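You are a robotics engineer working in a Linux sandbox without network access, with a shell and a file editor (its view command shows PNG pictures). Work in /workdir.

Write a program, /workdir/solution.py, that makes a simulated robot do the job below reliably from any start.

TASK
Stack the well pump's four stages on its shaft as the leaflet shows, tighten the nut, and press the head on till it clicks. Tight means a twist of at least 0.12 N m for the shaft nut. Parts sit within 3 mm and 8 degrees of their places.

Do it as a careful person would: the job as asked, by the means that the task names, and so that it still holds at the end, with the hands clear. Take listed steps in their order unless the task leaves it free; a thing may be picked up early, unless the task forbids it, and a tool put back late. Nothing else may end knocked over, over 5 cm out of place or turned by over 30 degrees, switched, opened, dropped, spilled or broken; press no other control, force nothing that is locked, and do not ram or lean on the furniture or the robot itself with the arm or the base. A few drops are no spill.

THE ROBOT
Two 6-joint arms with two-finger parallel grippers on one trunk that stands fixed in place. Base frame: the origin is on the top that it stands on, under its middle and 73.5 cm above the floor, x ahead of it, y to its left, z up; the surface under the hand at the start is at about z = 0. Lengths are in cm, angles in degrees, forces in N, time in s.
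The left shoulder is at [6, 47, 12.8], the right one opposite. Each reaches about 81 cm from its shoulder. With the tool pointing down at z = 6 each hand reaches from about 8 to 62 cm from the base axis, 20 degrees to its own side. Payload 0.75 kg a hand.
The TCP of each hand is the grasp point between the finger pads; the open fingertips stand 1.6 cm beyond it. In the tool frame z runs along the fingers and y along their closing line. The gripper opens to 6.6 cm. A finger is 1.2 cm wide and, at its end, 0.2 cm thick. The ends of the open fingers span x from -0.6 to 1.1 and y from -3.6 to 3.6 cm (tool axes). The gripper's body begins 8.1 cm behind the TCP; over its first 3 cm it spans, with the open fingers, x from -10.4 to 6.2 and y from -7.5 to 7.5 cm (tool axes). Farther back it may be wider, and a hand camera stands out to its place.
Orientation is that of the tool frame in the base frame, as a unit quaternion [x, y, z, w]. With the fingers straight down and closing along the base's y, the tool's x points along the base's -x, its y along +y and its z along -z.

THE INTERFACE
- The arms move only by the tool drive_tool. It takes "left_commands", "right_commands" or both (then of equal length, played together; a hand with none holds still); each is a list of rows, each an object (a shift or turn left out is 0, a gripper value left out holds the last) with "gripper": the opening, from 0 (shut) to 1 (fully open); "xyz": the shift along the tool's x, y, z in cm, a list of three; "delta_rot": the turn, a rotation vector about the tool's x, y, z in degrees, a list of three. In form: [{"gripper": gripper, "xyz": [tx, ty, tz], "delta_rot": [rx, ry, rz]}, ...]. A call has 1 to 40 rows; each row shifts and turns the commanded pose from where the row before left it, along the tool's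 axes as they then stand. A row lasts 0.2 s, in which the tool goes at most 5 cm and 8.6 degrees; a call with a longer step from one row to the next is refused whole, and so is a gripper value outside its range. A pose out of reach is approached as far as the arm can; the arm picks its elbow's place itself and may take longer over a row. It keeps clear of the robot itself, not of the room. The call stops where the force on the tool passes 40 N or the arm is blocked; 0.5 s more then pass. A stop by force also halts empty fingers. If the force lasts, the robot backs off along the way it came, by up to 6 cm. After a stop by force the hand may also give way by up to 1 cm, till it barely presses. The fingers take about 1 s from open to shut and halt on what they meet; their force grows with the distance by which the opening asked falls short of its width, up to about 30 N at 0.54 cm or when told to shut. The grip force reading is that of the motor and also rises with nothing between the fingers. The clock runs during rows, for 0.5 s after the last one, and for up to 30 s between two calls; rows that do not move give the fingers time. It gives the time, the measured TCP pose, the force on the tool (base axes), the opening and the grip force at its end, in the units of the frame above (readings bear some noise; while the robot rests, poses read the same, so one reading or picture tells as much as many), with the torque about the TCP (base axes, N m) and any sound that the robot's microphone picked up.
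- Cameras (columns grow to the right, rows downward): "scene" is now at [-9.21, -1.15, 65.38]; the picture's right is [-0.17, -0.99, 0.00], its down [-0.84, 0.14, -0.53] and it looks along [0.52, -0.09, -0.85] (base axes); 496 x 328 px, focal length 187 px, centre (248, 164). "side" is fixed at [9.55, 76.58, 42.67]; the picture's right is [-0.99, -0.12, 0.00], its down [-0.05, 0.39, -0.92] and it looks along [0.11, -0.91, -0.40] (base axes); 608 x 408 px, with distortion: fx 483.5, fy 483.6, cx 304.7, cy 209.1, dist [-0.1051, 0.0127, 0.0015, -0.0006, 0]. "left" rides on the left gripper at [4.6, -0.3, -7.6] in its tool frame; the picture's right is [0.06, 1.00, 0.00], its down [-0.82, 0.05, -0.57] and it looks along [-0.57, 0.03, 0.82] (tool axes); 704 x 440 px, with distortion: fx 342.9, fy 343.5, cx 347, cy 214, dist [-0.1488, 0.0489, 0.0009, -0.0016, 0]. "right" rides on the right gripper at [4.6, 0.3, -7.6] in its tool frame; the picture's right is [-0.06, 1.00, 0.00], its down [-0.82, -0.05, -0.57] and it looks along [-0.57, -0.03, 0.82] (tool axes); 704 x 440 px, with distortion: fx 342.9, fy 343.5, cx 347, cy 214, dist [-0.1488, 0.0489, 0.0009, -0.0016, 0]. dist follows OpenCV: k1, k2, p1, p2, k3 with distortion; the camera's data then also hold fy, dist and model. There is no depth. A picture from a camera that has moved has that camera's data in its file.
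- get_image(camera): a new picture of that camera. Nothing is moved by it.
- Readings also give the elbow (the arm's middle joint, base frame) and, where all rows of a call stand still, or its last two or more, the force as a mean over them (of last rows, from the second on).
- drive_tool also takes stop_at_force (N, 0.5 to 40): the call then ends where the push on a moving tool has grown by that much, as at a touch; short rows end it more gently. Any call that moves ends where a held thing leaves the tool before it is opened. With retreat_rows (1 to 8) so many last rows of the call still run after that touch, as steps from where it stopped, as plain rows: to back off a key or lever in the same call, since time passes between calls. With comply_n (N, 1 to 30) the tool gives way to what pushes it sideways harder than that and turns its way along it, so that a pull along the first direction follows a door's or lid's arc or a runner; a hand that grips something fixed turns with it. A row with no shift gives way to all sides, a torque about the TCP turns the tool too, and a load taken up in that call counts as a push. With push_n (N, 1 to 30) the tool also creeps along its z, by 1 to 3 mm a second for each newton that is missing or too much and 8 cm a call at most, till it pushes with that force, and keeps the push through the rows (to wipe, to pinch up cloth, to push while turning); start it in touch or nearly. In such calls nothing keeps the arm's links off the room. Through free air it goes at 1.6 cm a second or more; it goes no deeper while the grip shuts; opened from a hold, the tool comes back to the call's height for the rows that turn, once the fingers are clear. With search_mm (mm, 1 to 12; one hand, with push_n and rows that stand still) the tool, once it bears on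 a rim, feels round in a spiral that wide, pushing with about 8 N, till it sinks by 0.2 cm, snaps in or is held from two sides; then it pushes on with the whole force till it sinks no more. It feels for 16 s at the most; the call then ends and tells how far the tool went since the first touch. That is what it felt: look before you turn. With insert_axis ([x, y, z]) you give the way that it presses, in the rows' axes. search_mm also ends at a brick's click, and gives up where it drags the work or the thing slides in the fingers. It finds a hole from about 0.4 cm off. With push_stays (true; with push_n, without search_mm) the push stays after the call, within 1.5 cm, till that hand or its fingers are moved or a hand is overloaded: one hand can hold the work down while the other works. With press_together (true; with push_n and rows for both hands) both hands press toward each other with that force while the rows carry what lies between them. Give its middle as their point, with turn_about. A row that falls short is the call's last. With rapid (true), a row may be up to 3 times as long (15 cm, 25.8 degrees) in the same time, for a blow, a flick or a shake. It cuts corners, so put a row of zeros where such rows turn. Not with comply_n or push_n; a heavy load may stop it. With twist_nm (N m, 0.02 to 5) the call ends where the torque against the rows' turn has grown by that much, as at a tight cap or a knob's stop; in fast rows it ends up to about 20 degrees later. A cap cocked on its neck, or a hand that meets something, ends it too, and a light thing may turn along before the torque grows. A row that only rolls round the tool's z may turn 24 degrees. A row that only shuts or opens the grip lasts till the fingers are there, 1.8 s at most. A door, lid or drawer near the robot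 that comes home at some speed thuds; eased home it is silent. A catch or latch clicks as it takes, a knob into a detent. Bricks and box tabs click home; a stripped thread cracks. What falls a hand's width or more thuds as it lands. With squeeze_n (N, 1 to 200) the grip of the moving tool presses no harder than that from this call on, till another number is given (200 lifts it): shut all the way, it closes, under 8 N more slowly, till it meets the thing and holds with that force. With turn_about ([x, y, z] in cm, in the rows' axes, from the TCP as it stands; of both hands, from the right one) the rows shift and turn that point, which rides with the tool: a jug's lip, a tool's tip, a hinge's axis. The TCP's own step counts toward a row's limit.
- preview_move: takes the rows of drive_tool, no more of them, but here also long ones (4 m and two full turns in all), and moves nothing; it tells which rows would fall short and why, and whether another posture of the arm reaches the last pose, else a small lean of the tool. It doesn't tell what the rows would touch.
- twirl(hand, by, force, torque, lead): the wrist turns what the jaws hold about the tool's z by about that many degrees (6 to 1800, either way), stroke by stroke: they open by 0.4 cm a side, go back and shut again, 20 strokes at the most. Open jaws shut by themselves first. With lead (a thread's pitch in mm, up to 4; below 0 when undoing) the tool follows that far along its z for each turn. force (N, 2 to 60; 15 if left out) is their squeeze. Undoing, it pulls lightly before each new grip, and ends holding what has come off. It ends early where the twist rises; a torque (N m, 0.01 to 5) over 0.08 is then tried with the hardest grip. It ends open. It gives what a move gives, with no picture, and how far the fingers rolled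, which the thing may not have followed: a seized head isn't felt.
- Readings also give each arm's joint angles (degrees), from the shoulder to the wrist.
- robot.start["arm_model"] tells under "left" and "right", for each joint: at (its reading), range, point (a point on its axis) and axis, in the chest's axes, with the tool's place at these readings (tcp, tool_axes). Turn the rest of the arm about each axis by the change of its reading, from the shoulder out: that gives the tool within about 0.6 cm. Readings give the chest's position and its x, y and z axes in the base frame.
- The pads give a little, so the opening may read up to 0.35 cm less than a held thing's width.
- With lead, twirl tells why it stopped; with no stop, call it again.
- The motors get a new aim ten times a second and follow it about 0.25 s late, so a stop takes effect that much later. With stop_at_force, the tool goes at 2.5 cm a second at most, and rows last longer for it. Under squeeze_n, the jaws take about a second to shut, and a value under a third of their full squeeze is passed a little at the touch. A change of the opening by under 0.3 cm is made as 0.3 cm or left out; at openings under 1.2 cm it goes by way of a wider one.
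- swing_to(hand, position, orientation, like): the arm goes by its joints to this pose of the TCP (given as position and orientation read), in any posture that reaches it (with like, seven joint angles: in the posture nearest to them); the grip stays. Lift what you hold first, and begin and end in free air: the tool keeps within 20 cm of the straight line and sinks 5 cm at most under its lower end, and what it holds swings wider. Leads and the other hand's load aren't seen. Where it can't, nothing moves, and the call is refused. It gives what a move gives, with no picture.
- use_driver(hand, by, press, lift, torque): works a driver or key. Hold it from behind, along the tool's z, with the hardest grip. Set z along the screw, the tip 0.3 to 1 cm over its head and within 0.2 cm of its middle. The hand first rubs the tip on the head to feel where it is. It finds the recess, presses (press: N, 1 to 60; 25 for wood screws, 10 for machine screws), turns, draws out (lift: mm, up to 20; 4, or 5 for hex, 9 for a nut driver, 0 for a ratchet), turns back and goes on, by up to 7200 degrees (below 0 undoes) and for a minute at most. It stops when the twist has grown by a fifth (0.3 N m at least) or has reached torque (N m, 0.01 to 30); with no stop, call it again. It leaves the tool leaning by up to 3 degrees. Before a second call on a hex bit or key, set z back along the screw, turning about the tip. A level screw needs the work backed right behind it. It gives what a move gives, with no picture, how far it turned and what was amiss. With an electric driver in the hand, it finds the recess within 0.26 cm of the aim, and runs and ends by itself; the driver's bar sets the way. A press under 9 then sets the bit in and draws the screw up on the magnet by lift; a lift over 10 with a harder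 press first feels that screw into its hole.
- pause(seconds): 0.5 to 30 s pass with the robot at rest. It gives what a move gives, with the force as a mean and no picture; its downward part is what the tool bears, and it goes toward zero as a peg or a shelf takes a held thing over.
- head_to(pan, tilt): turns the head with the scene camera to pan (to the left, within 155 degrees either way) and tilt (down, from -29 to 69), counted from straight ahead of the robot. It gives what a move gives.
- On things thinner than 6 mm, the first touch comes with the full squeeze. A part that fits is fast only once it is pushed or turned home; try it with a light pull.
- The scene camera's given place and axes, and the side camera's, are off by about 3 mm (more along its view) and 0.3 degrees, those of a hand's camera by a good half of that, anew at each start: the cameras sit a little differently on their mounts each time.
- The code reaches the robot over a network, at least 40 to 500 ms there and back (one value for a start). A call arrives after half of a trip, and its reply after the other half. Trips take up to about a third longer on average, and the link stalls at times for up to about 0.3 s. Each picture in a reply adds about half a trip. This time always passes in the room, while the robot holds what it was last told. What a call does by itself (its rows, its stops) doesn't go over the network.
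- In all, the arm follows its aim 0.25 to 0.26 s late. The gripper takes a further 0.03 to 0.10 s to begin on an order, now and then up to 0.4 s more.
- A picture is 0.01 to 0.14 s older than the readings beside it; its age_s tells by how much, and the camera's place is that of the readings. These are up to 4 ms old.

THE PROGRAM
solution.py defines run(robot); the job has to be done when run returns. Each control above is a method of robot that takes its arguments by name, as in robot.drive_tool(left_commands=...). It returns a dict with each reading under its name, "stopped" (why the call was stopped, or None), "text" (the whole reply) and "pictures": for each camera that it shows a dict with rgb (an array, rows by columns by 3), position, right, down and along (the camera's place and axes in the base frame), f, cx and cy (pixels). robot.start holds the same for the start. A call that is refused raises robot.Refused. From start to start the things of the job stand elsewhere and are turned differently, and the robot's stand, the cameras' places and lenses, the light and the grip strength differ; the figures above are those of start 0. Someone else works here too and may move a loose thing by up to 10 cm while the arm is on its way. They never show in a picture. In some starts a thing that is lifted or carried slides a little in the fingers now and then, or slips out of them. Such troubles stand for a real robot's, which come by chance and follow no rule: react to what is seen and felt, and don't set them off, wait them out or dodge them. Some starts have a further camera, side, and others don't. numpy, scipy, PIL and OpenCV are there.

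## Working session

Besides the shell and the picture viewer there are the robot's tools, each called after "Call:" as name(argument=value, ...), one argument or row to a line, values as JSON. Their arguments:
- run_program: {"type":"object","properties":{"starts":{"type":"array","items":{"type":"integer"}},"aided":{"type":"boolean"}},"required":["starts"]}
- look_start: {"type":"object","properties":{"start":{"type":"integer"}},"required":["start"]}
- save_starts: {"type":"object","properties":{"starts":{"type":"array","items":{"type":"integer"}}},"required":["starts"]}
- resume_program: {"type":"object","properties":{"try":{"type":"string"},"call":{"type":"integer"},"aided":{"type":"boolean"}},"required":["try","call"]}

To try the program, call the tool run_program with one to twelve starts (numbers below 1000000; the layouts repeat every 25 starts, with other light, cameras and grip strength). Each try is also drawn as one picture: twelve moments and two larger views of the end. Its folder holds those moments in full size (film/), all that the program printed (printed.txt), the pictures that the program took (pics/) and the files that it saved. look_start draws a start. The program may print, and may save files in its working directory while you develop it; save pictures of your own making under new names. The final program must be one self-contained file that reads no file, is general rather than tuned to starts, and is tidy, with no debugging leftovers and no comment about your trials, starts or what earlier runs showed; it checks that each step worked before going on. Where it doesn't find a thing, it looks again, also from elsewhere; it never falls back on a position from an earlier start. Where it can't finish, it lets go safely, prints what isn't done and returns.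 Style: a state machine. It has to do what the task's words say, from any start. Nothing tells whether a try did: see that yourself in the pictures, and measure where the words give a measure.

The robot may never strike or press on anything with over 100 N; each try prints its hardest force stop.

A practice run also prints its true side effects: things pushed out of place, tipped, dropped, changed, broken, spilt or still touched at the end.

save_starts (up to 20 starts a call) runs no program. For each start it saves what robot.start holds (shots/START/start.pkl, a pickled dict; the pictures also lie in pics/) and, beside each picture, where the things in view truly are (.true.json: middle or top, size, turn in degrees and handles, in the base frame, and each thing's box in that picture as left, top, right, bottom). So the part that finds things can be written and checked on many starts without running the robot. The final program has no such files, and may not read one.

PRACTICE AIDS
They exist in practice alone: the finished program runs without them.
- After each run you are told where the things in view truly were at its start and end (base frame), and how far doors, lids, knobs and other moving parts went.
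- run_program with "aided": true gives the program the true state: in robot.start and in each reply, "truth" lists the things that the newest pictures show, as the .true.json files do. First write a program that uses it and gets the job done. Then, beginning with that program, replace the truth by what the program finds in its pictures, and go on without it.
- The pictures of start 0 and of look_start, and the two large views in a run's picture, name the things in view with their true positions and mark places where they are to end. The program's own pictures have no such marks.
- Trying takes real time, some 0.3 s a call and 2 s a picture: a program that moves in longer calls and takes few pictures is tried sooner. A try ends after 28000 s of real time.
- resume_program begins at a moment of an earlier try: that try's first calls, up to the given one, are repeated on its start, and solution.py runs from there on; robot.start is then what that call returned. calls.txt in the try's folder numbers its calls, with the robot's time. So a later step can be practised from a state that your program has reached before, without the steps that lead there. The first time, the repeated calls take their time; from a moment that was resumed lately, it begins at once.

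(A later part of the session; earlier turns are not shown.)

```bash
cd /workdir && sed -n 800,1130p solution.py
```

```text
def find_on_table(view, outline, guess, reach):
    """The pose of an outline that stands within `reach` of a guess, or None."""
    shifts = level_shifts(reach, 0.25)
    guess = guess.shifted(shifts[np.argmax(view.match(view.pose.inverse(guess(outline) + shifts[:, None, None]), 1, 0.1))])

    def placed(x):
        return guess.nudged(vec(x[0], x[1], 0, 0, 0, x[2]))
    fit = view.fit(lambda x: view.pose.inverse(placed(x)(outline)), np.zeros(3), (1, 1, 0.1), (2, 1.5, 1.5))
    return placed(fit.x) if fit.support > 0.6 else None


def find_pump(view):
    """The pump's dark plate on the wooden tray and the leaflet behind it in a scene picture, or None."""
    cell = 0.25
    xs, ys = np.arange(8, 64, cell), np.arange(-75, 75, cell)
    grid = np.stack([*np.meshgrid(xs, ys), np.full((len(ys), len(xs)), TRAY_TOP)], -1)
    red, _, blue = np.moveaxis(view.sample(view.light, view.project(grid)) + 0.03, -1, 0)
    warmth = np.log(red / blue)
    warmth -= np.percentile(warmth[red > 0.25], 25)         # as against the grey of the table
    wood = cv2.morphologyEx(((warmth > 0.3) & (red > 0.25)).astype(np.uint8), cv2.MORPH_OPEN, np.ones((13, 13)))
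    count, labels, stats, _ = cv2.connectedComponentsWithStats(wood)
    if count < 2:
        return None
    wood = labels == 1 + np.argmax(stats[1:, cv2.CC_STAT_AREA])
    box = cv2.boxPoints(cv2.minAreaRect(grid[wood][:, :2].astype(np.float32))).astype(float)
    tray = Pose(np.r_[box.mean(0), 0], rot_z(wrap(heading_of(box[1] - box[0]), np.pi / 2)))
    half = np.abs(tray.inverse(np.c_[box, np.zeros(4)])[0, :2])
    on_tray = np.all(np.abs(tray.inverse(grid)[..., :2]) < half - 1, -1)
    dark = (on_tray & (warmth < 0.25) & (red < 0.55 * np.median(red[wood]))).astype(np.float32)
    share = cv2.blur(dark, tuple((2 * PLATE / cell).astype(int)))
    if share.max() < 0.4 or half.prod() < 0.4 * TRAY.prod():
        return None
    guess = Pose(grid.reshape(-1, 3)[np.argmax(share)] * vec(1, 1, 0), tray.R)
    pump = find_on_table(view, plate_outline(guess.inverse(view.pose.p), 16), guess, 3.5)
    if pump is None:
        return None
    side, top = vec(0, LEAFLET_HALF_WIDTH, 0), rot_y(LEAFLET_LEAN) @ (LEAFLET_LENGTH * UP)
    sheet = np.r_[line(-side, side, 40), line(side, side + top, 24), line(-side, top - side, 24)]
    leaflet = find_on_table(view, sheet, pump * Pose(vec(TRAY[0] + 4, 0, 0)), 10)
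    return leaflet and Pump(pump, leaflet)


# ---------------------------------------------------------------- the parts

@dataclass(frozen=True)
class Kind:
    """A kind of part.  Its frame has the origin at the middle of its foot and z along its bore."""
    name: str
    radius: float
    height: float
    wall: float                 # height of its outer wall
    grip: float                 # height of the fingertips on it
    width: float                # between the fingers
    rings: tuple                # round edges seen from above: (radius, height)
    colour: tuple
    hexagon: float = 0.0        # width across the flats of the hexagon on its top
    keyed: bool = False         # its hexagon has to line up with the shaft's
    slant: int = 0              # degrees by which it is tipped as it is set on the shaft

    @property
    def large(self):
        return self.radius > 2

    @property
    def rolls(self):
        return self.height > self.radius and not self.large

    @property
    def gripped_by_flats(self):
        return self.width < 2 * self.radius

    def outline(self, eye):
        """Its edges as seen from `eye`, both in its own frame."""
        if not self.large and eye[2] < self.height / 2:
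            return self.outline(self.upended(eye)) * vec(1, -1, -1) + self.height * UP
        rings, distance = self.rings, np.linalg.norm(eye)
        if self is SPACER:          # from afar the two edges of a thin ring are seen farther apart
            rings = [(0.71 + side * max(0.08, 0.0035 * distance), self.height) for side in (1, -1)]
        elif self is WASHER and distance >= 12:
            rings = [(0.89, self.height), (0.44, self.height)]
        edges = [arc(radius, z, int(14 + 12 * radius)) for radius, z in rings]
        if self.hexagon:
            edges.append(hexagon(self.hexagon, self.height, int(4 + self.hexagon)))
        edges = np.concatenate(edges)
        crown = max([self.hexagon / 2] + [radius for radius, z in rings if z == self.height])
        edges = edges[~behind_cylinder(edges[:, 0], eye, crown, 0, self.height - 0.02)
                      | (np.hypot(*edges[:, 0, :2].T) < crown)]
        off_axis = np.hypot(*eye[:2])
        if self is NUT and off_axis > abs(eye[2]):
            corners = [rot_z(k * 60 * DEG) @ vec(self.radius, 0, 0) for k in range(7)]
            for a, b in zip(corners, corners[1:]):
                if unit(a + b) @ eye > self.radius:
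                    edges = np.concatenate([edges, line(a, b, 4)] + [line(c, c + self.wall * UP, 5) for c in (a, b)])
        elif self is WASHER and off_axis > 0.4 * abs(eye[2]) and distance < 12:
            (rim, _), (hole, _) = rings
            edges = np.r_[edges, arc(rim, 0, 14, heading_of(eye), 2.6), arc(hole, 0, 8, heading_of(-eye), 2.0)]
        elif off_axis > self.radius + 0.3 * abs(eye[2]) and self not in (NUT, WASHER):
            span = 2 * np.arccos(self.radius / off_axis)
            edges = np.r_[edges, arc(self.radius, 0, int(8 + 6 * self.radius), heading_of(eye), span)]
            if self is not IMPELLER:
                edges = np.r_[edges, flanks(self.radius, 0.1, self.wall - 0.1, eye, 6)]
        return edges

    def lying_outline(self, eye):
        """Its edges where it lies on its side, with the wall lit and the end in shade."""
        if eye[2] < self.height / 2:
            return self.lying_outline(self.upended(eye)) * vec(1, -1, -1) + self.height * UP
        off_axis, (bore, _) = np.hypot(*eye[:2]), self.rings[-1]
        if self is NUT or off_axis < self.radius + 0.3 * eye[2]:
            return self.outline(eye)
        span = 2 * np.arccos(self.radius / off_axis)
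        edges = [arc(self.radius, z, 12, heading_of(eye), span) for z in (0, self.height)]
        edges.append(flanks(self.radius, 0.1, self.height - 0.1, eye, 10))
        edges.append(arc(bore, self.height, int(18 * min(1, 2.5 * eye[2] / off_axis)) + 1))
        return np.concatenate(edges)

    @property
    def upended(self):
        return Pose(self.height * UP, rot_x(np.pi))

    def cloud(self, margin=0.0):
        return cylinder(self.radius + margin, 0, self.height)


# Colours as ranges of saturation, redness and brightness, all in logarithms of the channels.
CREAM = (0.0, -0.1, -0.55), (0.45, 0.06, 1.0)
GREY = (-0.2, -0.04, -2.5), (0.48, 0.1, 0.3)
STEEL = (-0.2, -0.04, -2.5), (0.7, 0.1, 0.3)        # it mirrors the wood
BRONZE = (0.7, 0.0, -2.5), (2.0, 0.22, 0.3)
BRASS = (0.75, -0.6, -2.5), (2.5, -0.02, 0.3)

IMPELLER = Kind("impeller", 2.5, 1.2, 0.9, 0.15, 5.0, ((2.5, 0.9), (1.5, 0.9), (1.0, 1.2)), CREAM, 1.03, keyed=True)
SPACER = Kind("spacer", 0.8, 1.2, 1.2, 0.5, 1.6, ((0.79, 1.2), (0.63, 1.2)), STEEL)
DIFFUSER = Kind("diffuser", 3.0, 2.8, 2.4, 1.1, 6.0, ((3.0, 2.4), (2.7, 2.8), (0.86, 2.8)), GREY)
BUSH = Kind("bush", 0.9, 1.6, 1.6, 0.6, 1.8, ((0.89, 1.6), (0.63, 1.6)), BRONZE)
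SPIDER = Kind("spider", 3.0, 2.6, 2.05, 0.9, 6.0,
              ((2.97, 2.05), (2.68, 2.6), (2.3, 2.6), (1.44, 2.03), (1.2, 2.03), (0.94, 2.03)), GREY)
WASHER = Kind("washer", 0.9, 0.175, 0.175, -0.25, 1.8, ((0.85, 0.175), (0.45, 0.175)), GREY, slant=11)
NUT = Kind("nut", 0.87, 1.6, 1.6, 0.7, 1.5, ((0.45, 1.6),), BRASS, 1.44)
HEAD = Kind("head", 3.0, 4.1, 2.17, 3.0, 3.6, ((3.0, 2.17), (2.75, 2.53), (1.3, 4.1)), BRASS, 3.62, keyed=True)
KINDS = IMPELLER, SPACER, DIFFUSER, BUSH, SPIDER, WASHER, NUT, HEAD

# The leaflet's order, with the height at which each part's foot comes to sit.
STACK = [(kind, seat + 2.4 * stage) for stage in range(4)
         for kind, seat in ((IMPELLER, 5.7), (SPACER, 6.9), (DIFFUSER, 5.2))]
STACK += [(BUSH, 15.25), (SPIDER, 14.75), (WASHER, 16.8), (NUT, 17.0), (HEAD, 16.75)]
# Where those come to rest first that have to be turned or pressed from there.
LANDING = {NUT: 17.7, HEAD: 17.35}


@dataclass(eq=False)
class Part:
    kind: Kind
    pose: Pose
    score: float = 0.0          # how well the last picture bore it out, 0 to 1
    examined: bool = False      # it has been seen from close by

    @property
    def middle(self):
        return self.pose(self.kind.height / 2 * UP)

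    @property
    def lean(self):
        return np.arccos(min(abs(self.pose.axis[2]), 1))

    @property
    def lying(self):
        return self.lean > 60 * DEG

    def outline(self, view):
        eye = self.pose.inverse(view.pose.p)
        return self.kind.lying_outline(eye) if self.lying else self.kind.outline(eye)

    def edges(self, view):
        return self.pose(self.outline(view))

    def hides(self, points, view):
        kind, local = self.kind, self.pose.inverse
        return behind_cylinder(local(points), local(view.pose.p), kind.radius + 0.1, -0.1, kind.height)

    def overlaps(self, other):
        return dist(self.middle[:2], other.middle[:2]) < 0.8 * (self.kind.radius + other.kind.radius)

    def off_colour(self, view):
        """By how much its colour in a picture is wrong for its kind."""
        spots = np.concatenate([arc(share * self.kind.radius, 0, 24)[:, 0] for share in (0.3, 0.5, 0.7, 0.9)])
        pixels = view.project(self.middle + spots)
        red, green, blue = np.log(view.sample(view.light, pixels) + 0.04).T
        free_of_glare = np.sum(view.sample(view.rgb, pixels).min(1) < 225)
        vivid = np.argsort(red - blue)[-max(2 * free_of_glare // 3, 12):]
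        colour = vec((red - blue)[vivid].mean(), (red - 1.5 * green + 0.5 * blue)[vivid].mean(), np.percentile(green, 75))
        return min(np.abs(colour - np.clip(colour, *self.kind.colour)) @ vec(0.8, 2.0, 0.5), 0.4)

    def slide(self, view, reach):
        """Shifts it to where its outline matches the picture best."""
        shifts = level_shifts(reach, 0.16)
        blur = round(np.clip((0.13 if self.kind.large else 0.1) * view.focal[0] / dist(view.pose.p, self.middle), 1, 3))
        scores = view.match(view.pose.inverse(self.edges(view)) + (shifts @ view.pose.R)[:, None, None], blur)
        self.pose, self.score = self.pose.shifted(shifts[np.argmax(scores)]), scores.max()

    def best_of(self, view, poses, blur):
        """Takes on the pose whose outline matches the picture best."""
        edges = self.outline(view)
        scores = view.match(np.array([(view.pose.inverse * pose)(edges) for pose in poses]), blur)
        self.pose = poses[np.argmax(scores)]

    def refine(self, view, expected, frame, spread):
        """Fits the pose; it is expected within `spread` of `expected`, along and about a frame's axes."""
        edges, local = self.outline(view), frame.inverse * expected

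        def placed(x):
            return frame * Pose(x[:3], rot(x[3:])) * local
        start = frame.inverse * self.pose * local.inverse
        fit = view.fit(lambda x: (view.pose.inverse * placed(x))(edges), np.r_[start.p, rot_vector(start.R)], spread)
        self.pose = placed(fit.x)
        sharp = view.match(view.pose.inverse(self.pose(edges))[None], 1.0)[0]
        self.score = (fit.support * min(fit.seen / len(edges) / 0.6, 1) + sharp) / 2

    def find_spin(self, view):
        if self.kind.hexagon:
            self.best_of(view, [self.pose * Pose(np.zeros(3), rot_z(a * DEG)) for a in range(-30, 30, 4)], 1.0)

    def locate(self, view):
        """Measures a resting part whose place is nearly known."""
        if not self.lying:
            self.find_spin(view)
        lean = (4 if self.kind.large else 0.5) * DEG
        self.refine(view, self.pose, Pose(self.middle), (0.5, 0.5, 0.1, lean, lean, 10 * DEG))
        self.score -= self.off_colour(view) + 0.09 * self.lying

    def locate_held(self, view, tool):
        """Measures a part between the fingers, where it may have slid and swung."""
        last, across = self.pose, tool.R[:, 1]
        frame = Pose(tool(PAD), np.c_[unit(np.cross(across, last.axis)), across,
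                                      unit(last.axis - across * (across @ last.axis))])
        moves = [Pose(vec(x, 0, z), rot_y(a * DEG)) for x in np.linspace(-0.6, 0.6, 13)
                 for z in np.linspace(-0.6, 0.4, 6) for a in (-5, 0, 5)]
        spread = 0.2, 0.05, 0.12, 1.5 * DEG, 4 * DEG, (10 if self.kind.hexagon else 0.1) * DEG
        fits = []
        for swing in (0, 14, -14, 28, -28):
            self.pose = expected = frame * Pose(np.zeros(3), rot_y(swing * DEG)) * frame.inverse * last
            self.best_of(view, [frame * move * frame.inverse * expected for move in moves], 2.0)
            self.find_spin(view)
            self.refine(view, expected, frame, spread)
            fits.append((self.score - 0.003 * abs(swing), self.score, self.pose))
            if fits[0][0] > 0.5:
                break
        _, self.score, self.pose = max(fits, key=lambda fit: fit[0])


# ---------------------------------------------------------------- room to move

FAR = 5.0                       # things farther off than this are of no concern
# The gripper's body in the tool frame: rail, two cameras and neck.
HAND_BOXES = [((-3.3, -7.5, -11.3), (3.0, 7.5, -7.9)), ((3.0, -0.9, -9.5), (6.2, 0.9, -7.3)),
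              ((-11.5, -2.6, -14.8), (-5.7, 2.6, -10.0)), ((-5.7, -3.0, -22.0), (2.5, 3.0, -11.3))]
# Sections of a finger: z, x from and to, y from and to, margin to keep.
FINGER_SECTIONS = np.array([[1.6, -0.14, 0.76, 0, 0.27, 0.0], [-2.0, -1.45, 1.6, 0.36, 1.75, 0.2],
                            [-5.5, -2.8, 2.8, 0.7, 2.9, 0.4], [-7.9, -2.8, 2.8, 0.9, 3.2, 0.5]])
# Points along the forearm and on the wrist motor's housing, in the forearm's frame, with their margins.
FOREARM_CLOUD = np.array([(x, 0, 0, 3.0) for x in np.linspace(-17, 0, 8)]
                         + [(x, y * np.interp(x, (-5, 1.5), (5.4, 2.8)), z, 0.7)
                            for x in np.linspace(-10, 1.5, 9) for y in np.linspace(-1, 1, 9) for z in (-2.1, 2.1)])


@lru_cache(maxsize=None)
def hand_cloud(opening):
    """Points on the hand in the tool frame, each with the margin that it is to keep."""
    points = []
    for low, high in HAND_BOXES:
        grid = np.stack(np.meshgrid(*[np.linspace(a, b, int((b - a) / 1.3) + 2) for a, b in zip(low, high)]), -1)
        skin = grid[np.any(np.isclose(grid, low) | np.isclose(grid, high), -1)]
        points += [(*p, 0.7) for p in skin]
    for z in 1.6 - 9.5 * np.linspace(0, 1, 13) ** 1.5:
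        _, x0, x1, y0, y1, margin = [np.interp(-z, -FINGER_SECTIONS[:, 0], c) for c in FINGER_SECTIONS.T]
        points += [(x, side * (y + opening / 2), z, margin)
                   for x in np.linspace(x0, x1, 3) for y in (y0, y1) for side in (-1, 1)]
    return np.array(points)


def room_at_base(arm, tool):
    """How far the open hand stays from the arm's base, as the robot reckons when it guards itself."""
    cloud = hand_cloud(JAW)
    x, y, z = (tool(cloud[:, :3]) - arm.shoulder * vec(1, 1, 0)).T
    return np.min(np.maximum(np.hypot(x, y) - 11.3, z - 8) - cloud[:, 3])


class Room:
    """What the arms have to keep clear of: the fixtures, the pump, the robot and the loose parts."""

    def __init__(self, pump, arms, parts):
        posts = [(np.zeros(3), 6.5, 70)] + [(arm.shoulder, r, h) for arm in arms for r, h in ((11, 8), (8, 19))]
        for part in parts:
            cloud = part.pose(part.kind.cloud())
            posts.append((part.middle, np.hypot(*(cloud - part.middle)[:, :2].T).max(), cloud[:, 2].max()))
        self.pump, self.blocks = pump, np.r_[pump.floors, pump.uprights, [pump.post(*post) for post in posts]]

    def gaps(self, points):
        """Distance of each point from the nearest thing; negative inside it."""
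        p, blocks = self.pump.tray.inverse(points), self.blocks
        blocks = blocks[np.all(np.abs(blocks[:, :2] - p[:, :2].mean(0))
                               < blocks[:, 2:4] + blocks[:, 4:5] + np.ptp(p[:, :2], axis=0) + FAR, 1)
                        & (blocks[:, 5] > p[:, 2].min() - FAR)]
        side, above = beside(p, blocks), p[:, 2:] - blocks[:, 5]
        gaps = np.hypot(np.maximum(side, 0), np.maximum(above, 0)) + np.minimum(np.maximum(side, above), 0)
        return np.min([gaps.min(1, initial=FAR), self.pump.before_leaflet(points), p[:, 2]], 0)

    def clearances(self, arm, q, opening, load=None):
        """Room left round the fingertips with their load, and round the rest of the arm."""
        cloud, tool = hand_cloud(round(opening, 1)), arm.tool_at(q)
        gaps, tips = self.gaps(tool(cloud[:, :3])) - cloud[:, 3], cloud[:, 2] > -1
        forearm = self.gaps(arm.forearm_at(q)(FOREARM_CLOUD[:, :3])) - FOREARM_CLOUD[:, 3]
        body = min(gaps[~tips].min(), forearm.min(), room_at_base(arm, arm.chain(q)[2]))
        if load is not None:
            return min(gaps[tips].min(), self.gaps(tool(load)).min()), body
        return gaps[tips].min(), body

    def route(self, arm, goal, opening, load=None):
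        """Joint waypoints from where the arm is to `goal` that keep clear of everything."""
        def clearance(q):
            return min(self.clearances(arm, q, opening, load))

        def shortfall(path):
            """By how much a way passes things closer than is comfortable."""
            worst = 0.0
            for a, b in zip(path, path[1:]):
                for q in np.linspace(a, b, int(travel_time(a, b) / (2.2 * DEG)) + 2)[1:]:
                    here, gap = arm.tool_at(q).p, clearance(q)
                    wanted = min([1.8] + [room - 0.15 + 0.2 * dist(here, end) for end, room in ends])
```

```bash
cd /workdir && sed -n 1130,1480p solution.py
```

```text
                    wanted = min([1.8] + [room - 0.15 + 0.2 * dist(here, end) for end, room in ends])
                    worst = max(worst, wanted - gap if gap > min(wanted, 0.2) - 0.2 else np.inf)
                    if worst >= best[0]:
                        return worst
            return worst

        def travel_time(a, b):
            return np.abs((a - b) * vec(1, 1, 1, 0.5, 0.5, 0.3)).max()
        start = arm.joints
        ends = [(arm.tool_at(q).p, clearance(q)) for q in (start, goal)]
        paths = [[start] + [arm.raised(q, h) for q, h in ((start, first), (goal, second)) if h > arm.tool_at(q).p[2] + 1]
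                 + [goal] for first in (0, 11, 17, 24, 28) for second in (0, 11, 17, 24, 28)]
        best = np.inf, None
        for path in sorted(paths, key=lambda path: sum(map(travel_time, path, path[1:]))):
            lack = shortfall(path)
            if lack < best[0]:
                best = lack, path[1:]
            if lack < 0.1:
                break
        if best[1] is None:
            raise Trouble(f"no clear way for the {arm.side} arm")
        return best[1]


# ---------------------------------------------------------------- grasps

LOOK_BACK = 5.0                 # how far the hand stands back from a grasp to look at the part
BITE = 0.35                     # how far slanting fingers reach past a part's axis
HOVER = SHAFT_TOP + 2.5         # height of a part's foot while it is lined up with the shaft


@dataclass
class Grasp:
    arm: Arm
    held: Pose                  # the part in the tool frame
    upended: bool               # a lying part is taken with its foot as its top
    spin: float                 # how the part is turned on the shaft
    opening: float

    def tool_on(self, part):
        return (part.pose * part.kind.upended if self.upended else part.pose) * self.held.inverse


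def stood_back(tool, by=LOOK_BACK):
    return tool.shifted(-by * tool.axis)


def flat_on_floor(pump, part):
    """Whether a part is so thin and lies so low that the fingertips have to touch the floor beside it."""
    return part.kind.grip < 0 and pump.floor_at(part.middle, 0.6) <= TRAY_TOP


def posture_cost(room, arm, poses, opening):
    """How awkward some tool poses are; infinite if one is out of reach or touches anything."""
    postures = [arm.solve(pose, spare=0.5) for pose in poses]
    if any(q is None for q in postures):
        return np.inf
    cost = 0.0
    for q in postures:
        tips, body = room.clearances(arm, q, opening)
        if tips < -0.3 or body < 0:
            return np.inf
        stretch = dist(arm.chain(q)[1], arm.shoulder)
        cost = max(cost, 0.3 * q[3] ** 2 + 0.15 * q[5] ** 2 + (max(stretch - 54, 0) / 5) ** 2
                   + 8 * max(25 * DEG - q[4], 0) + 12 * max(0.3 - tips, 0) + 1.5 * max(1 - body, 0))
    return cost


def plan_grasp(room, pump, arms, part, seat, near=None, failed=()):
    """The least awkward way to take a part and set it on the shaft.

    It favours the tool pose `near` and shuns the `failed` ones.
    """
    kind = part.kind
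    opening = min(kind.width + (1.6 if part.lying else 1.1), JAW)

    def tool_in_part(spin, tilt, grip):
        axes = hand_axes(spin * DEG, tilt * DEG)
        return Pose(grip * UP - axes @ PAD + BITE * axes[:, 2] * vec(1, 1, 0), axes)

    @lru_cache(maxsize=None)
    def placing_cost(arm, heading, tilt, grip):
        tool = tool_in_part(heading, tilt + kind.slant, grip)
        tools = [Pose(pump.at(z), pump.pose.R) * tool for z in (seat + 1.0, HOVER)]
        return posture_cost(room, arm, tools + [stood_back(tools[0], 4)], opening)

    if part.lying:
        level = heading_of(part.pose.R[2, :2]) / DEG
        ways = [(3 + abs(tilt - 45) / 20 + abs(roll) / 10, upended, (-level if upended else level) + side + roll,
                 sign * tilt, kind.height / 2)
                for upended in (False, True) for side in (0, 180) for roll in (0, -8, 8, -16, 16, -24, 24)
                for sign in (-1, 1) for tilt in (37, 45, 52, 59, 66)]
    else:
        grip = 0.0 if flat_on_floor(pump, part) else kind.grip
        ways = [(((tilt - 16) / 22) ** 2 + 7 * higher, False, spin, tilt, grip + higher)
                for spin in range(0, 360, 60 if kind.gripped_by_flats else 15)
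                for tilt in (-40, -20, 0, 10, 16, 22, 28, 32, 36, 40, 44, 48, 52)
                for higher in ((0, 0.3) if kind.rolls else (0,))]
    options = []
    for cost, upended, spin, tilt, grip in ways:
        grasp = Grasp(None, tool_in_part(spin, tilt, grip).inverse, upended, 0.0, opening)
        tool = grasp.tool_on(part)
        cost += 1.5 * turn_between(tool, near) if near else 0
        cost += sum(4 * max(1 - turn_between(tool, other) / (40 * DEG), 0) for other in failed)
        options += [(cost, arm, grasp, tool, spin, tilt, grip) for arm in arms if arm.solve(tool) is not None]
    best = np.inf, None
    for cost, arm, grasp, tool, spin, tilt, grip in sorted(options, key=lambda option: option[0]):
        if cost >= best[0]:
            break
        headings = range(spin % 60, 360, 60) if kind.keyed else range(0, 360, 15)
        placing, heading = min((placing_cost(arm, heading, tilt, grip), heading) for heading in headings)
        if cost + placing < best[0]:
            cost += placing + posture_cost(room, arm, [tool, stood_back(tool), tool.shifted(3 * UP)], opening)
            sight = np.linspace(stood_back(tool)(arm.camera_mount().p), part.middle + kind.height / 2 * UP, 20)
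            cost += 4 * max(1 - room.gaps(sight[:-4]).min(), 0)
            wide, shut = [room.clearances(arm, arm.solve(tool), width)[0] for width in (opening, kind.width)]
            cost += 30 * max(min(wide, 0.2) - shut, 0)      # the fingers would close on what the part lies on
            if cost < best[0]:
                best = cost, replace(grasp, arm=arm, spin=(heading - spin) * DEG)
    return best


# ---------------------------------------------------------------- finding parts

CELL, SEARCH_LEVEL = 0.1, 3.0   # grid and height of the top view in which parts are sought
NEAR_EDGE, ASTRAY = 5.0, 28.0   # nothing is sought nearer to the robot, or farther from the tray, than this
WORTH_A_LOOK = 0.33             # least score of something that may be a part
CONVINCING = 0.36               # least score of a part that is seen from close by


def ring_kernel(inner, outer):
    """Weights that sum up, round a ring, how well the edges run along it."""
    x, y = np.meshgrid(*2 * [CELL * np.arange(-int(outer / CELL), int(outer / CELL) + 1)], indexing="ij")
    ring = (inner <= np.hypot(x, y)) & (np.hypot(x, y) <= outer)
    return ring * np.exp(2j * np.arctan2(y, x)) / ring.sum()


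def searched(pump, points):
    return (points[..., 0] > NEAR_EDGE) & (pump.on_tray(points) > -ASTRAY)


def round_things(view, middle, reach, large):
    """Pixels at which something round of the given size lies within `reach` of a point."""
    x, y = np.meshgrid(*2 * [np.arange(-reach - 3, reach + 3, CELL)], indexing="ij")
    local = view.pose.inverse(np.stack([x + middle[0], y + middle[1], np.full_like(x, SEARCH_LEVEL)], -1))
    pixels = view.pixels(local.astype(np.float32))
    shown = view.shows(pixels) & (np.linalg.norm(local, axis=-1) < np.minimum(2 * local[..., 2], 45))
    top = cv2.GaussianBlur(np.log(view.sample(view.light, pixels) + 0.04), (0, 0), 1.0)
    slope = cv2.Scharr(top, -1, 0, 1) + 1j * cv2.Scharr(top, -1, 1, 0)
    grain, contrast = shown * (slope ** 2).sum(2), shown * (np.abs(slope) ** 2).sum(2)
    edges, *one_way = [cv2.GaussianBlur(np.float32(share / (contrast + 4)), (0, 0), 0.6 / CELL)
                       for share in (contrast, grain.real, grain.imag)]
    crossing = edges - np.hypot(*one_way)       # nil along a straight edge
    rim, apart, least = ((2.35, 3.05), 41, 0.08) if large else ((0.5, 1.0), 17, 0.26)
    roundness = sum(cv2.filter2D(np.float32(half(grain / (contrast + 1))), -1, half(ring_kernel(*rim)))
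                    for half in (np.real, np.imag))
    peaks = (roundness > 0.24) & (roundness == cv2.dilate(roundness, np.ones((apart, apart))))
    return pixels[peaks & shown & (crossing > least) & (np.hypot(x, y) < reach)]


def spots_above_floor(view, pump, pixel, height):
    """The points that a pixel may show, given their height above the table or whatever else is under them."""
    spots = {floor: view.ground(pixel, floor + height)[0] for floor in {0.0, *pump.floors[:, 5]}}
    return [spot for floor, spot in spots.items()
            if floor in {pump.floor_at(spot + shift, 0.1) for shift in level_shifts(1.0, 0.5)}]


def may_rest(pump, part):
    """Whether a part stands clear of the leaflet, and leans or else rests on what is under it."""
    kind, middle = part.kind, part.middle
    bottom = middle[2] - (kind.width if part.lying else kind.height) / 2
    level = pump.floor_at(middle, 0.4) - 0.35 < bottom < pump.floor_at(middle, 0.6) + 0.35
    return pump.before_leaflet(middle) > 0.4 and (level or (kind.large and part.lean > 5 * DEG))


def resting_poses(kind, view, pump, pixel):
    """The ways in which a part that shows at a pixel may rest there."""
    poses = [Pose(spot - kind.wall * UP) for spot in spots_above_floor(view, pump, pixel, kind.wall)]
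    spot = view.ground(pixel, TRAY_TOP / 2 + kind.wall)[0]
    inside = pump.on_tray(spot)
    if kind.large and -4.2 < inside < 0.8:
        inward = unit(vec(*[pump.on_tray(spot + 0.1 * e) - inside for e in np.eye(3)]))
        lean = np.arctan2(TRAY_TOP, kind.radius + np.clip(-inside - 0.6, 0, kind.radius))
        R = rot(lean * np.cross(inward, UP))
        top = view.ground(pixel, kind.radius * np.sin(lean) + kind.wall * np.cos(lean))[0]
        poses.append(Pose(top - kind.wall * R[:, 2], R))
    for middle in spots_above_floor(view, pump, pixel, kind.width / 2) if kind.rolls else []:
        for R in (rot_z(a * DEG) @ rot_y(np.pi / 2) @ rot_z(np.pi / 2) for a in range(0, 180, 15)):
            poses.append(Pose(middle - kind.height / 2 * R[:, 2], R))
    return poses


def plausibility(part):
    """Its score, less an allowance for the washer, whose plain outline fits the top of any small part."""
    return part.score - 0.17 * (part.kind is WASHER)


def doubtful(pump, part):
    """Whether a part needs a closer look.  By the tray's edge a small one may stand on either level."""
    by_edge = not part.kind.large and abs(pump.on_tray(part.middle)) < 2.5
    return not part.examined and (part.lying or by_edge or plausibility(part) < 0.52)


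def identify(view, pump, pixel, kinds):
    """The part that best explains what a picture shows at a pixel, or None."""
    guesses = []
    for kind in kinds:
        options = [Part(kind, pose) for pose in resting_poses(kind, view, pump, pixel)]
        for part in options:
            part.slide(view, 1.0 if kind.large else 1.3)
        options = sorted((part for part in options if may_rest(pump, part)), key=lambda part: -part.score)
        for lying in (False, True):
            guesses += [part for part in options if part.lying == lying][:2 + 2 * lying]
    for part in guesses:
        part.score -= part.off_colour(view)
    guesses = sorted(guesses, key=plausibility)[-10:]
    for part in guesses:
        part.locate(view)
    return max((part for part in guesses if may_rest(pump, part)), key=plausibility, default=None)


def distinct(parts):
    """Of parts that overlap, keeps the examined before the rest, the large before the small, then the most plausible."""
    kept = []
    for part in sorted(parts, key=lambda part: (part.examined, part.kind.large, plausibility(part)), reverse=True):
        if not any(part.overlaps(other) for other in kept):
            kept.append(part)
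    return kept


def mask_fixtures(view, pump):
    """Leaves out the fixed things that could pass for parts, and what the tray hides."""
    view.screen = pump.behind_tray
    for x, y, length, _, rounding, height in pump.uprights:
        view.mask(pump.tray(np.concatenate([cylinder(rounding + 0.25, TRAY_TOP, height + 0.1, (x + end, y))
                                            for end in (-length, length)])))
    for frame, size, z in ((pump.tray, TRAY, TRAY_TOP), (pump.pose, PLATE, PLATE_TOP)):
        for corner in CORNERS:
            view.mask(frame(cylinder(0.8, z - 1, z, corner * size)))
    for side in (-1, 1):
        view.mask(pump.leaflet(cylinder(0.9, 0, 1, (0.6, side * (LEAFLET_HALF_WIDTH - 0.5)))))


def find_parts(view, pump, room, middle, reach, suspect=None):
    """What may be loose parts within `reach` of a point; `room` holds only what is fixed."""
    mask_fixtures(view, pump)
    parts = []
    for large in (True, False):
        for part in parts:
            view.mask(part.pose(part.kind.cloud(0.3)))
        pixels = list(round_things(view, middle, reach, large))
        if suspect and suspect.kind.large == large:
            suspect.slide(view, 1.0)
            suspect.locate(view)
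            suspect.score += 0.05 * suspect.examined
            parts.append(suspect)
            pixels.append(view.project(suspect.middle + 0.3 * suspect.kind.height * UP))
        for pixel in pixels:
            spot = view.ground(pixel, SEARCH_LEVEL)[0]
            if searched(pump, spot) and room.gaps(np.linspace(spot, view.pose.p, 40)).min() > -0.3:
                parts.append(identify(view, pump, pixel, [kind for kind in KINDS if kind.large == large]))
        parts = [part for part in parts if part and part.score > WORTH_A_LOOK and may_rest(pump, part)
                 and room.gaps(part.middle[None])[0] > -0.1]
    return distinct(parts)


def find_on_shaft(view, pump, kind, seat):
    """A part that sits on the shaft at its seat or has stuck above it, or None."""
    if seat + kind.height < HEX_TOP:
        view.mask(pump.pose(cylinder(0.62, seat + kind.height + 0.3, HEX_TOP)))
    if kind is WASHER:
        view.mask(pump.pose(cylinder(0.4, seat + 0.6, SHAFT_TOP)))
    for low, high, least in ((seat - 0.3, seat + 1.0, 0.35), (seat + 1.0, SHAFT_TOP + 0.3, 0.5)):
        part = Part(kind, Pose(pump.at(low), pump.pose.R))
        part.best_of(view, [Pose(pump.at(z), pump.pose.R @ rot_z(spin * DEG)) for z in np.arange(low, high, 0.1)
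                            for spin in range(0, 60 if kind.hexagon else 1, 6)], 1.5)
        part.refine(view, part.pose, Pose(part.pose.p), (0.08, 0.08, 0.2, 2 * DEG, 2 * DEG, 5 * DEG))
        part.score -= part.off_colour(view) * (3 if kind is WASHER else 1)    # the bush has the washer's outline
        if part.score > least:
            return part
    return None


# ---------------------------------------------------------------- the job

# Looks at the pump that calibrate an arm: turn from the arm's bearing, tilt of the tool, its height,
# and how far the line of sight lies below and beside the fingers (degrees and cm).
CALIBRATION_LOOKS = [(0, 15, 25, 18, 0), (45, 10, 24, 12, 8), (-45, 10, 24, 12, -8),
                     (-30, 35, 23, 15, 10), (30, 35, 23, 15, -10), (0, 0, 23, 22, 0)]
PATIENCE = 9                        # setbacks with one part before the job is given up
NUT_FREE, NUT_LIGHT = 2.5, 1.22     # openings that clear the nut and that hold it lightly
NUT_TWIST = 0.25                    # N m to which the nut is tightened
STROKE = 240 * DEG
# Where a part is tried on the shaft, in turn: shift from the axis and, for a keyed part, twist.
TRIALS = [(np.zeros(3), 0.0)] + [(rot_z(k * 144 * DEG) @ vec(0.14, 0, 0), twist * DEG)
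                                 for k, twist in enumerate((4, -4, 8, -8, 0))]
# Pushes on the head, in N: away from the arm's shoulder, across and down.
PUSHES = [(0, 0, 8), (0, 0, 14), (0, 0, 19), (0, 0, 23), (0, 0, 27), (4, 0, 27), (-4, 0, 27), (0, 3, 27), (0, -3, 27)]


class Job:
    """The state machine: each state is a method that returns the next one."""

    def __init__(self, robot):
        self.robot = robot
        self.arms = [Arm(robot, "right"), Arm(robot, "left")]
        self.pump = None
        self.loose = []             # parts known to lie about
        self.false_alarms = []      # places where something passed for a part
        self.sought = KINDS         # what a survey has to find
        self.search_from = None
        self.done = 0               # number of parts that are in place
        self.setbacks = 0           # with the present part
        self.part = self.grasp = None
        self.failed_grasps = []     # tool poses at which the present part was not got hold of
        self.gripping = False
        self.taken_at = None        # the tool's pose where the part was picked up
        self.axis = None            # where the working arm sees the shaft
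        self.snug = False           # the nut has run down to its seat
        self.eased = False          # the nut has been pulled tight once and eased off again
        self.fastened = False       # the present part has been tightened or has clicked

    # -- helpers

    @property
    def kind(self):
        return STACK[self.done][0]

    @property
    def seat(self):
        return STACK[self.done][1]

    @property
    def arm(self):
        return self.grasp.arm

    @property
    def held(self):
        return self.arm.tool * self.grasp.held

    @property
    def holding(self):
        return self.gripping and self.kind.width - 0.55 < self.arm.opening < self.kind.width + 0.35

    def at_shaft(self, point):
        return dist(point[:2], self.pump.pose.p[:2]) < 1.5

    def needed(self, kind):
        return sum(other is kind for other, _ in STACK[self.done:])

    def known(self, kind):
```

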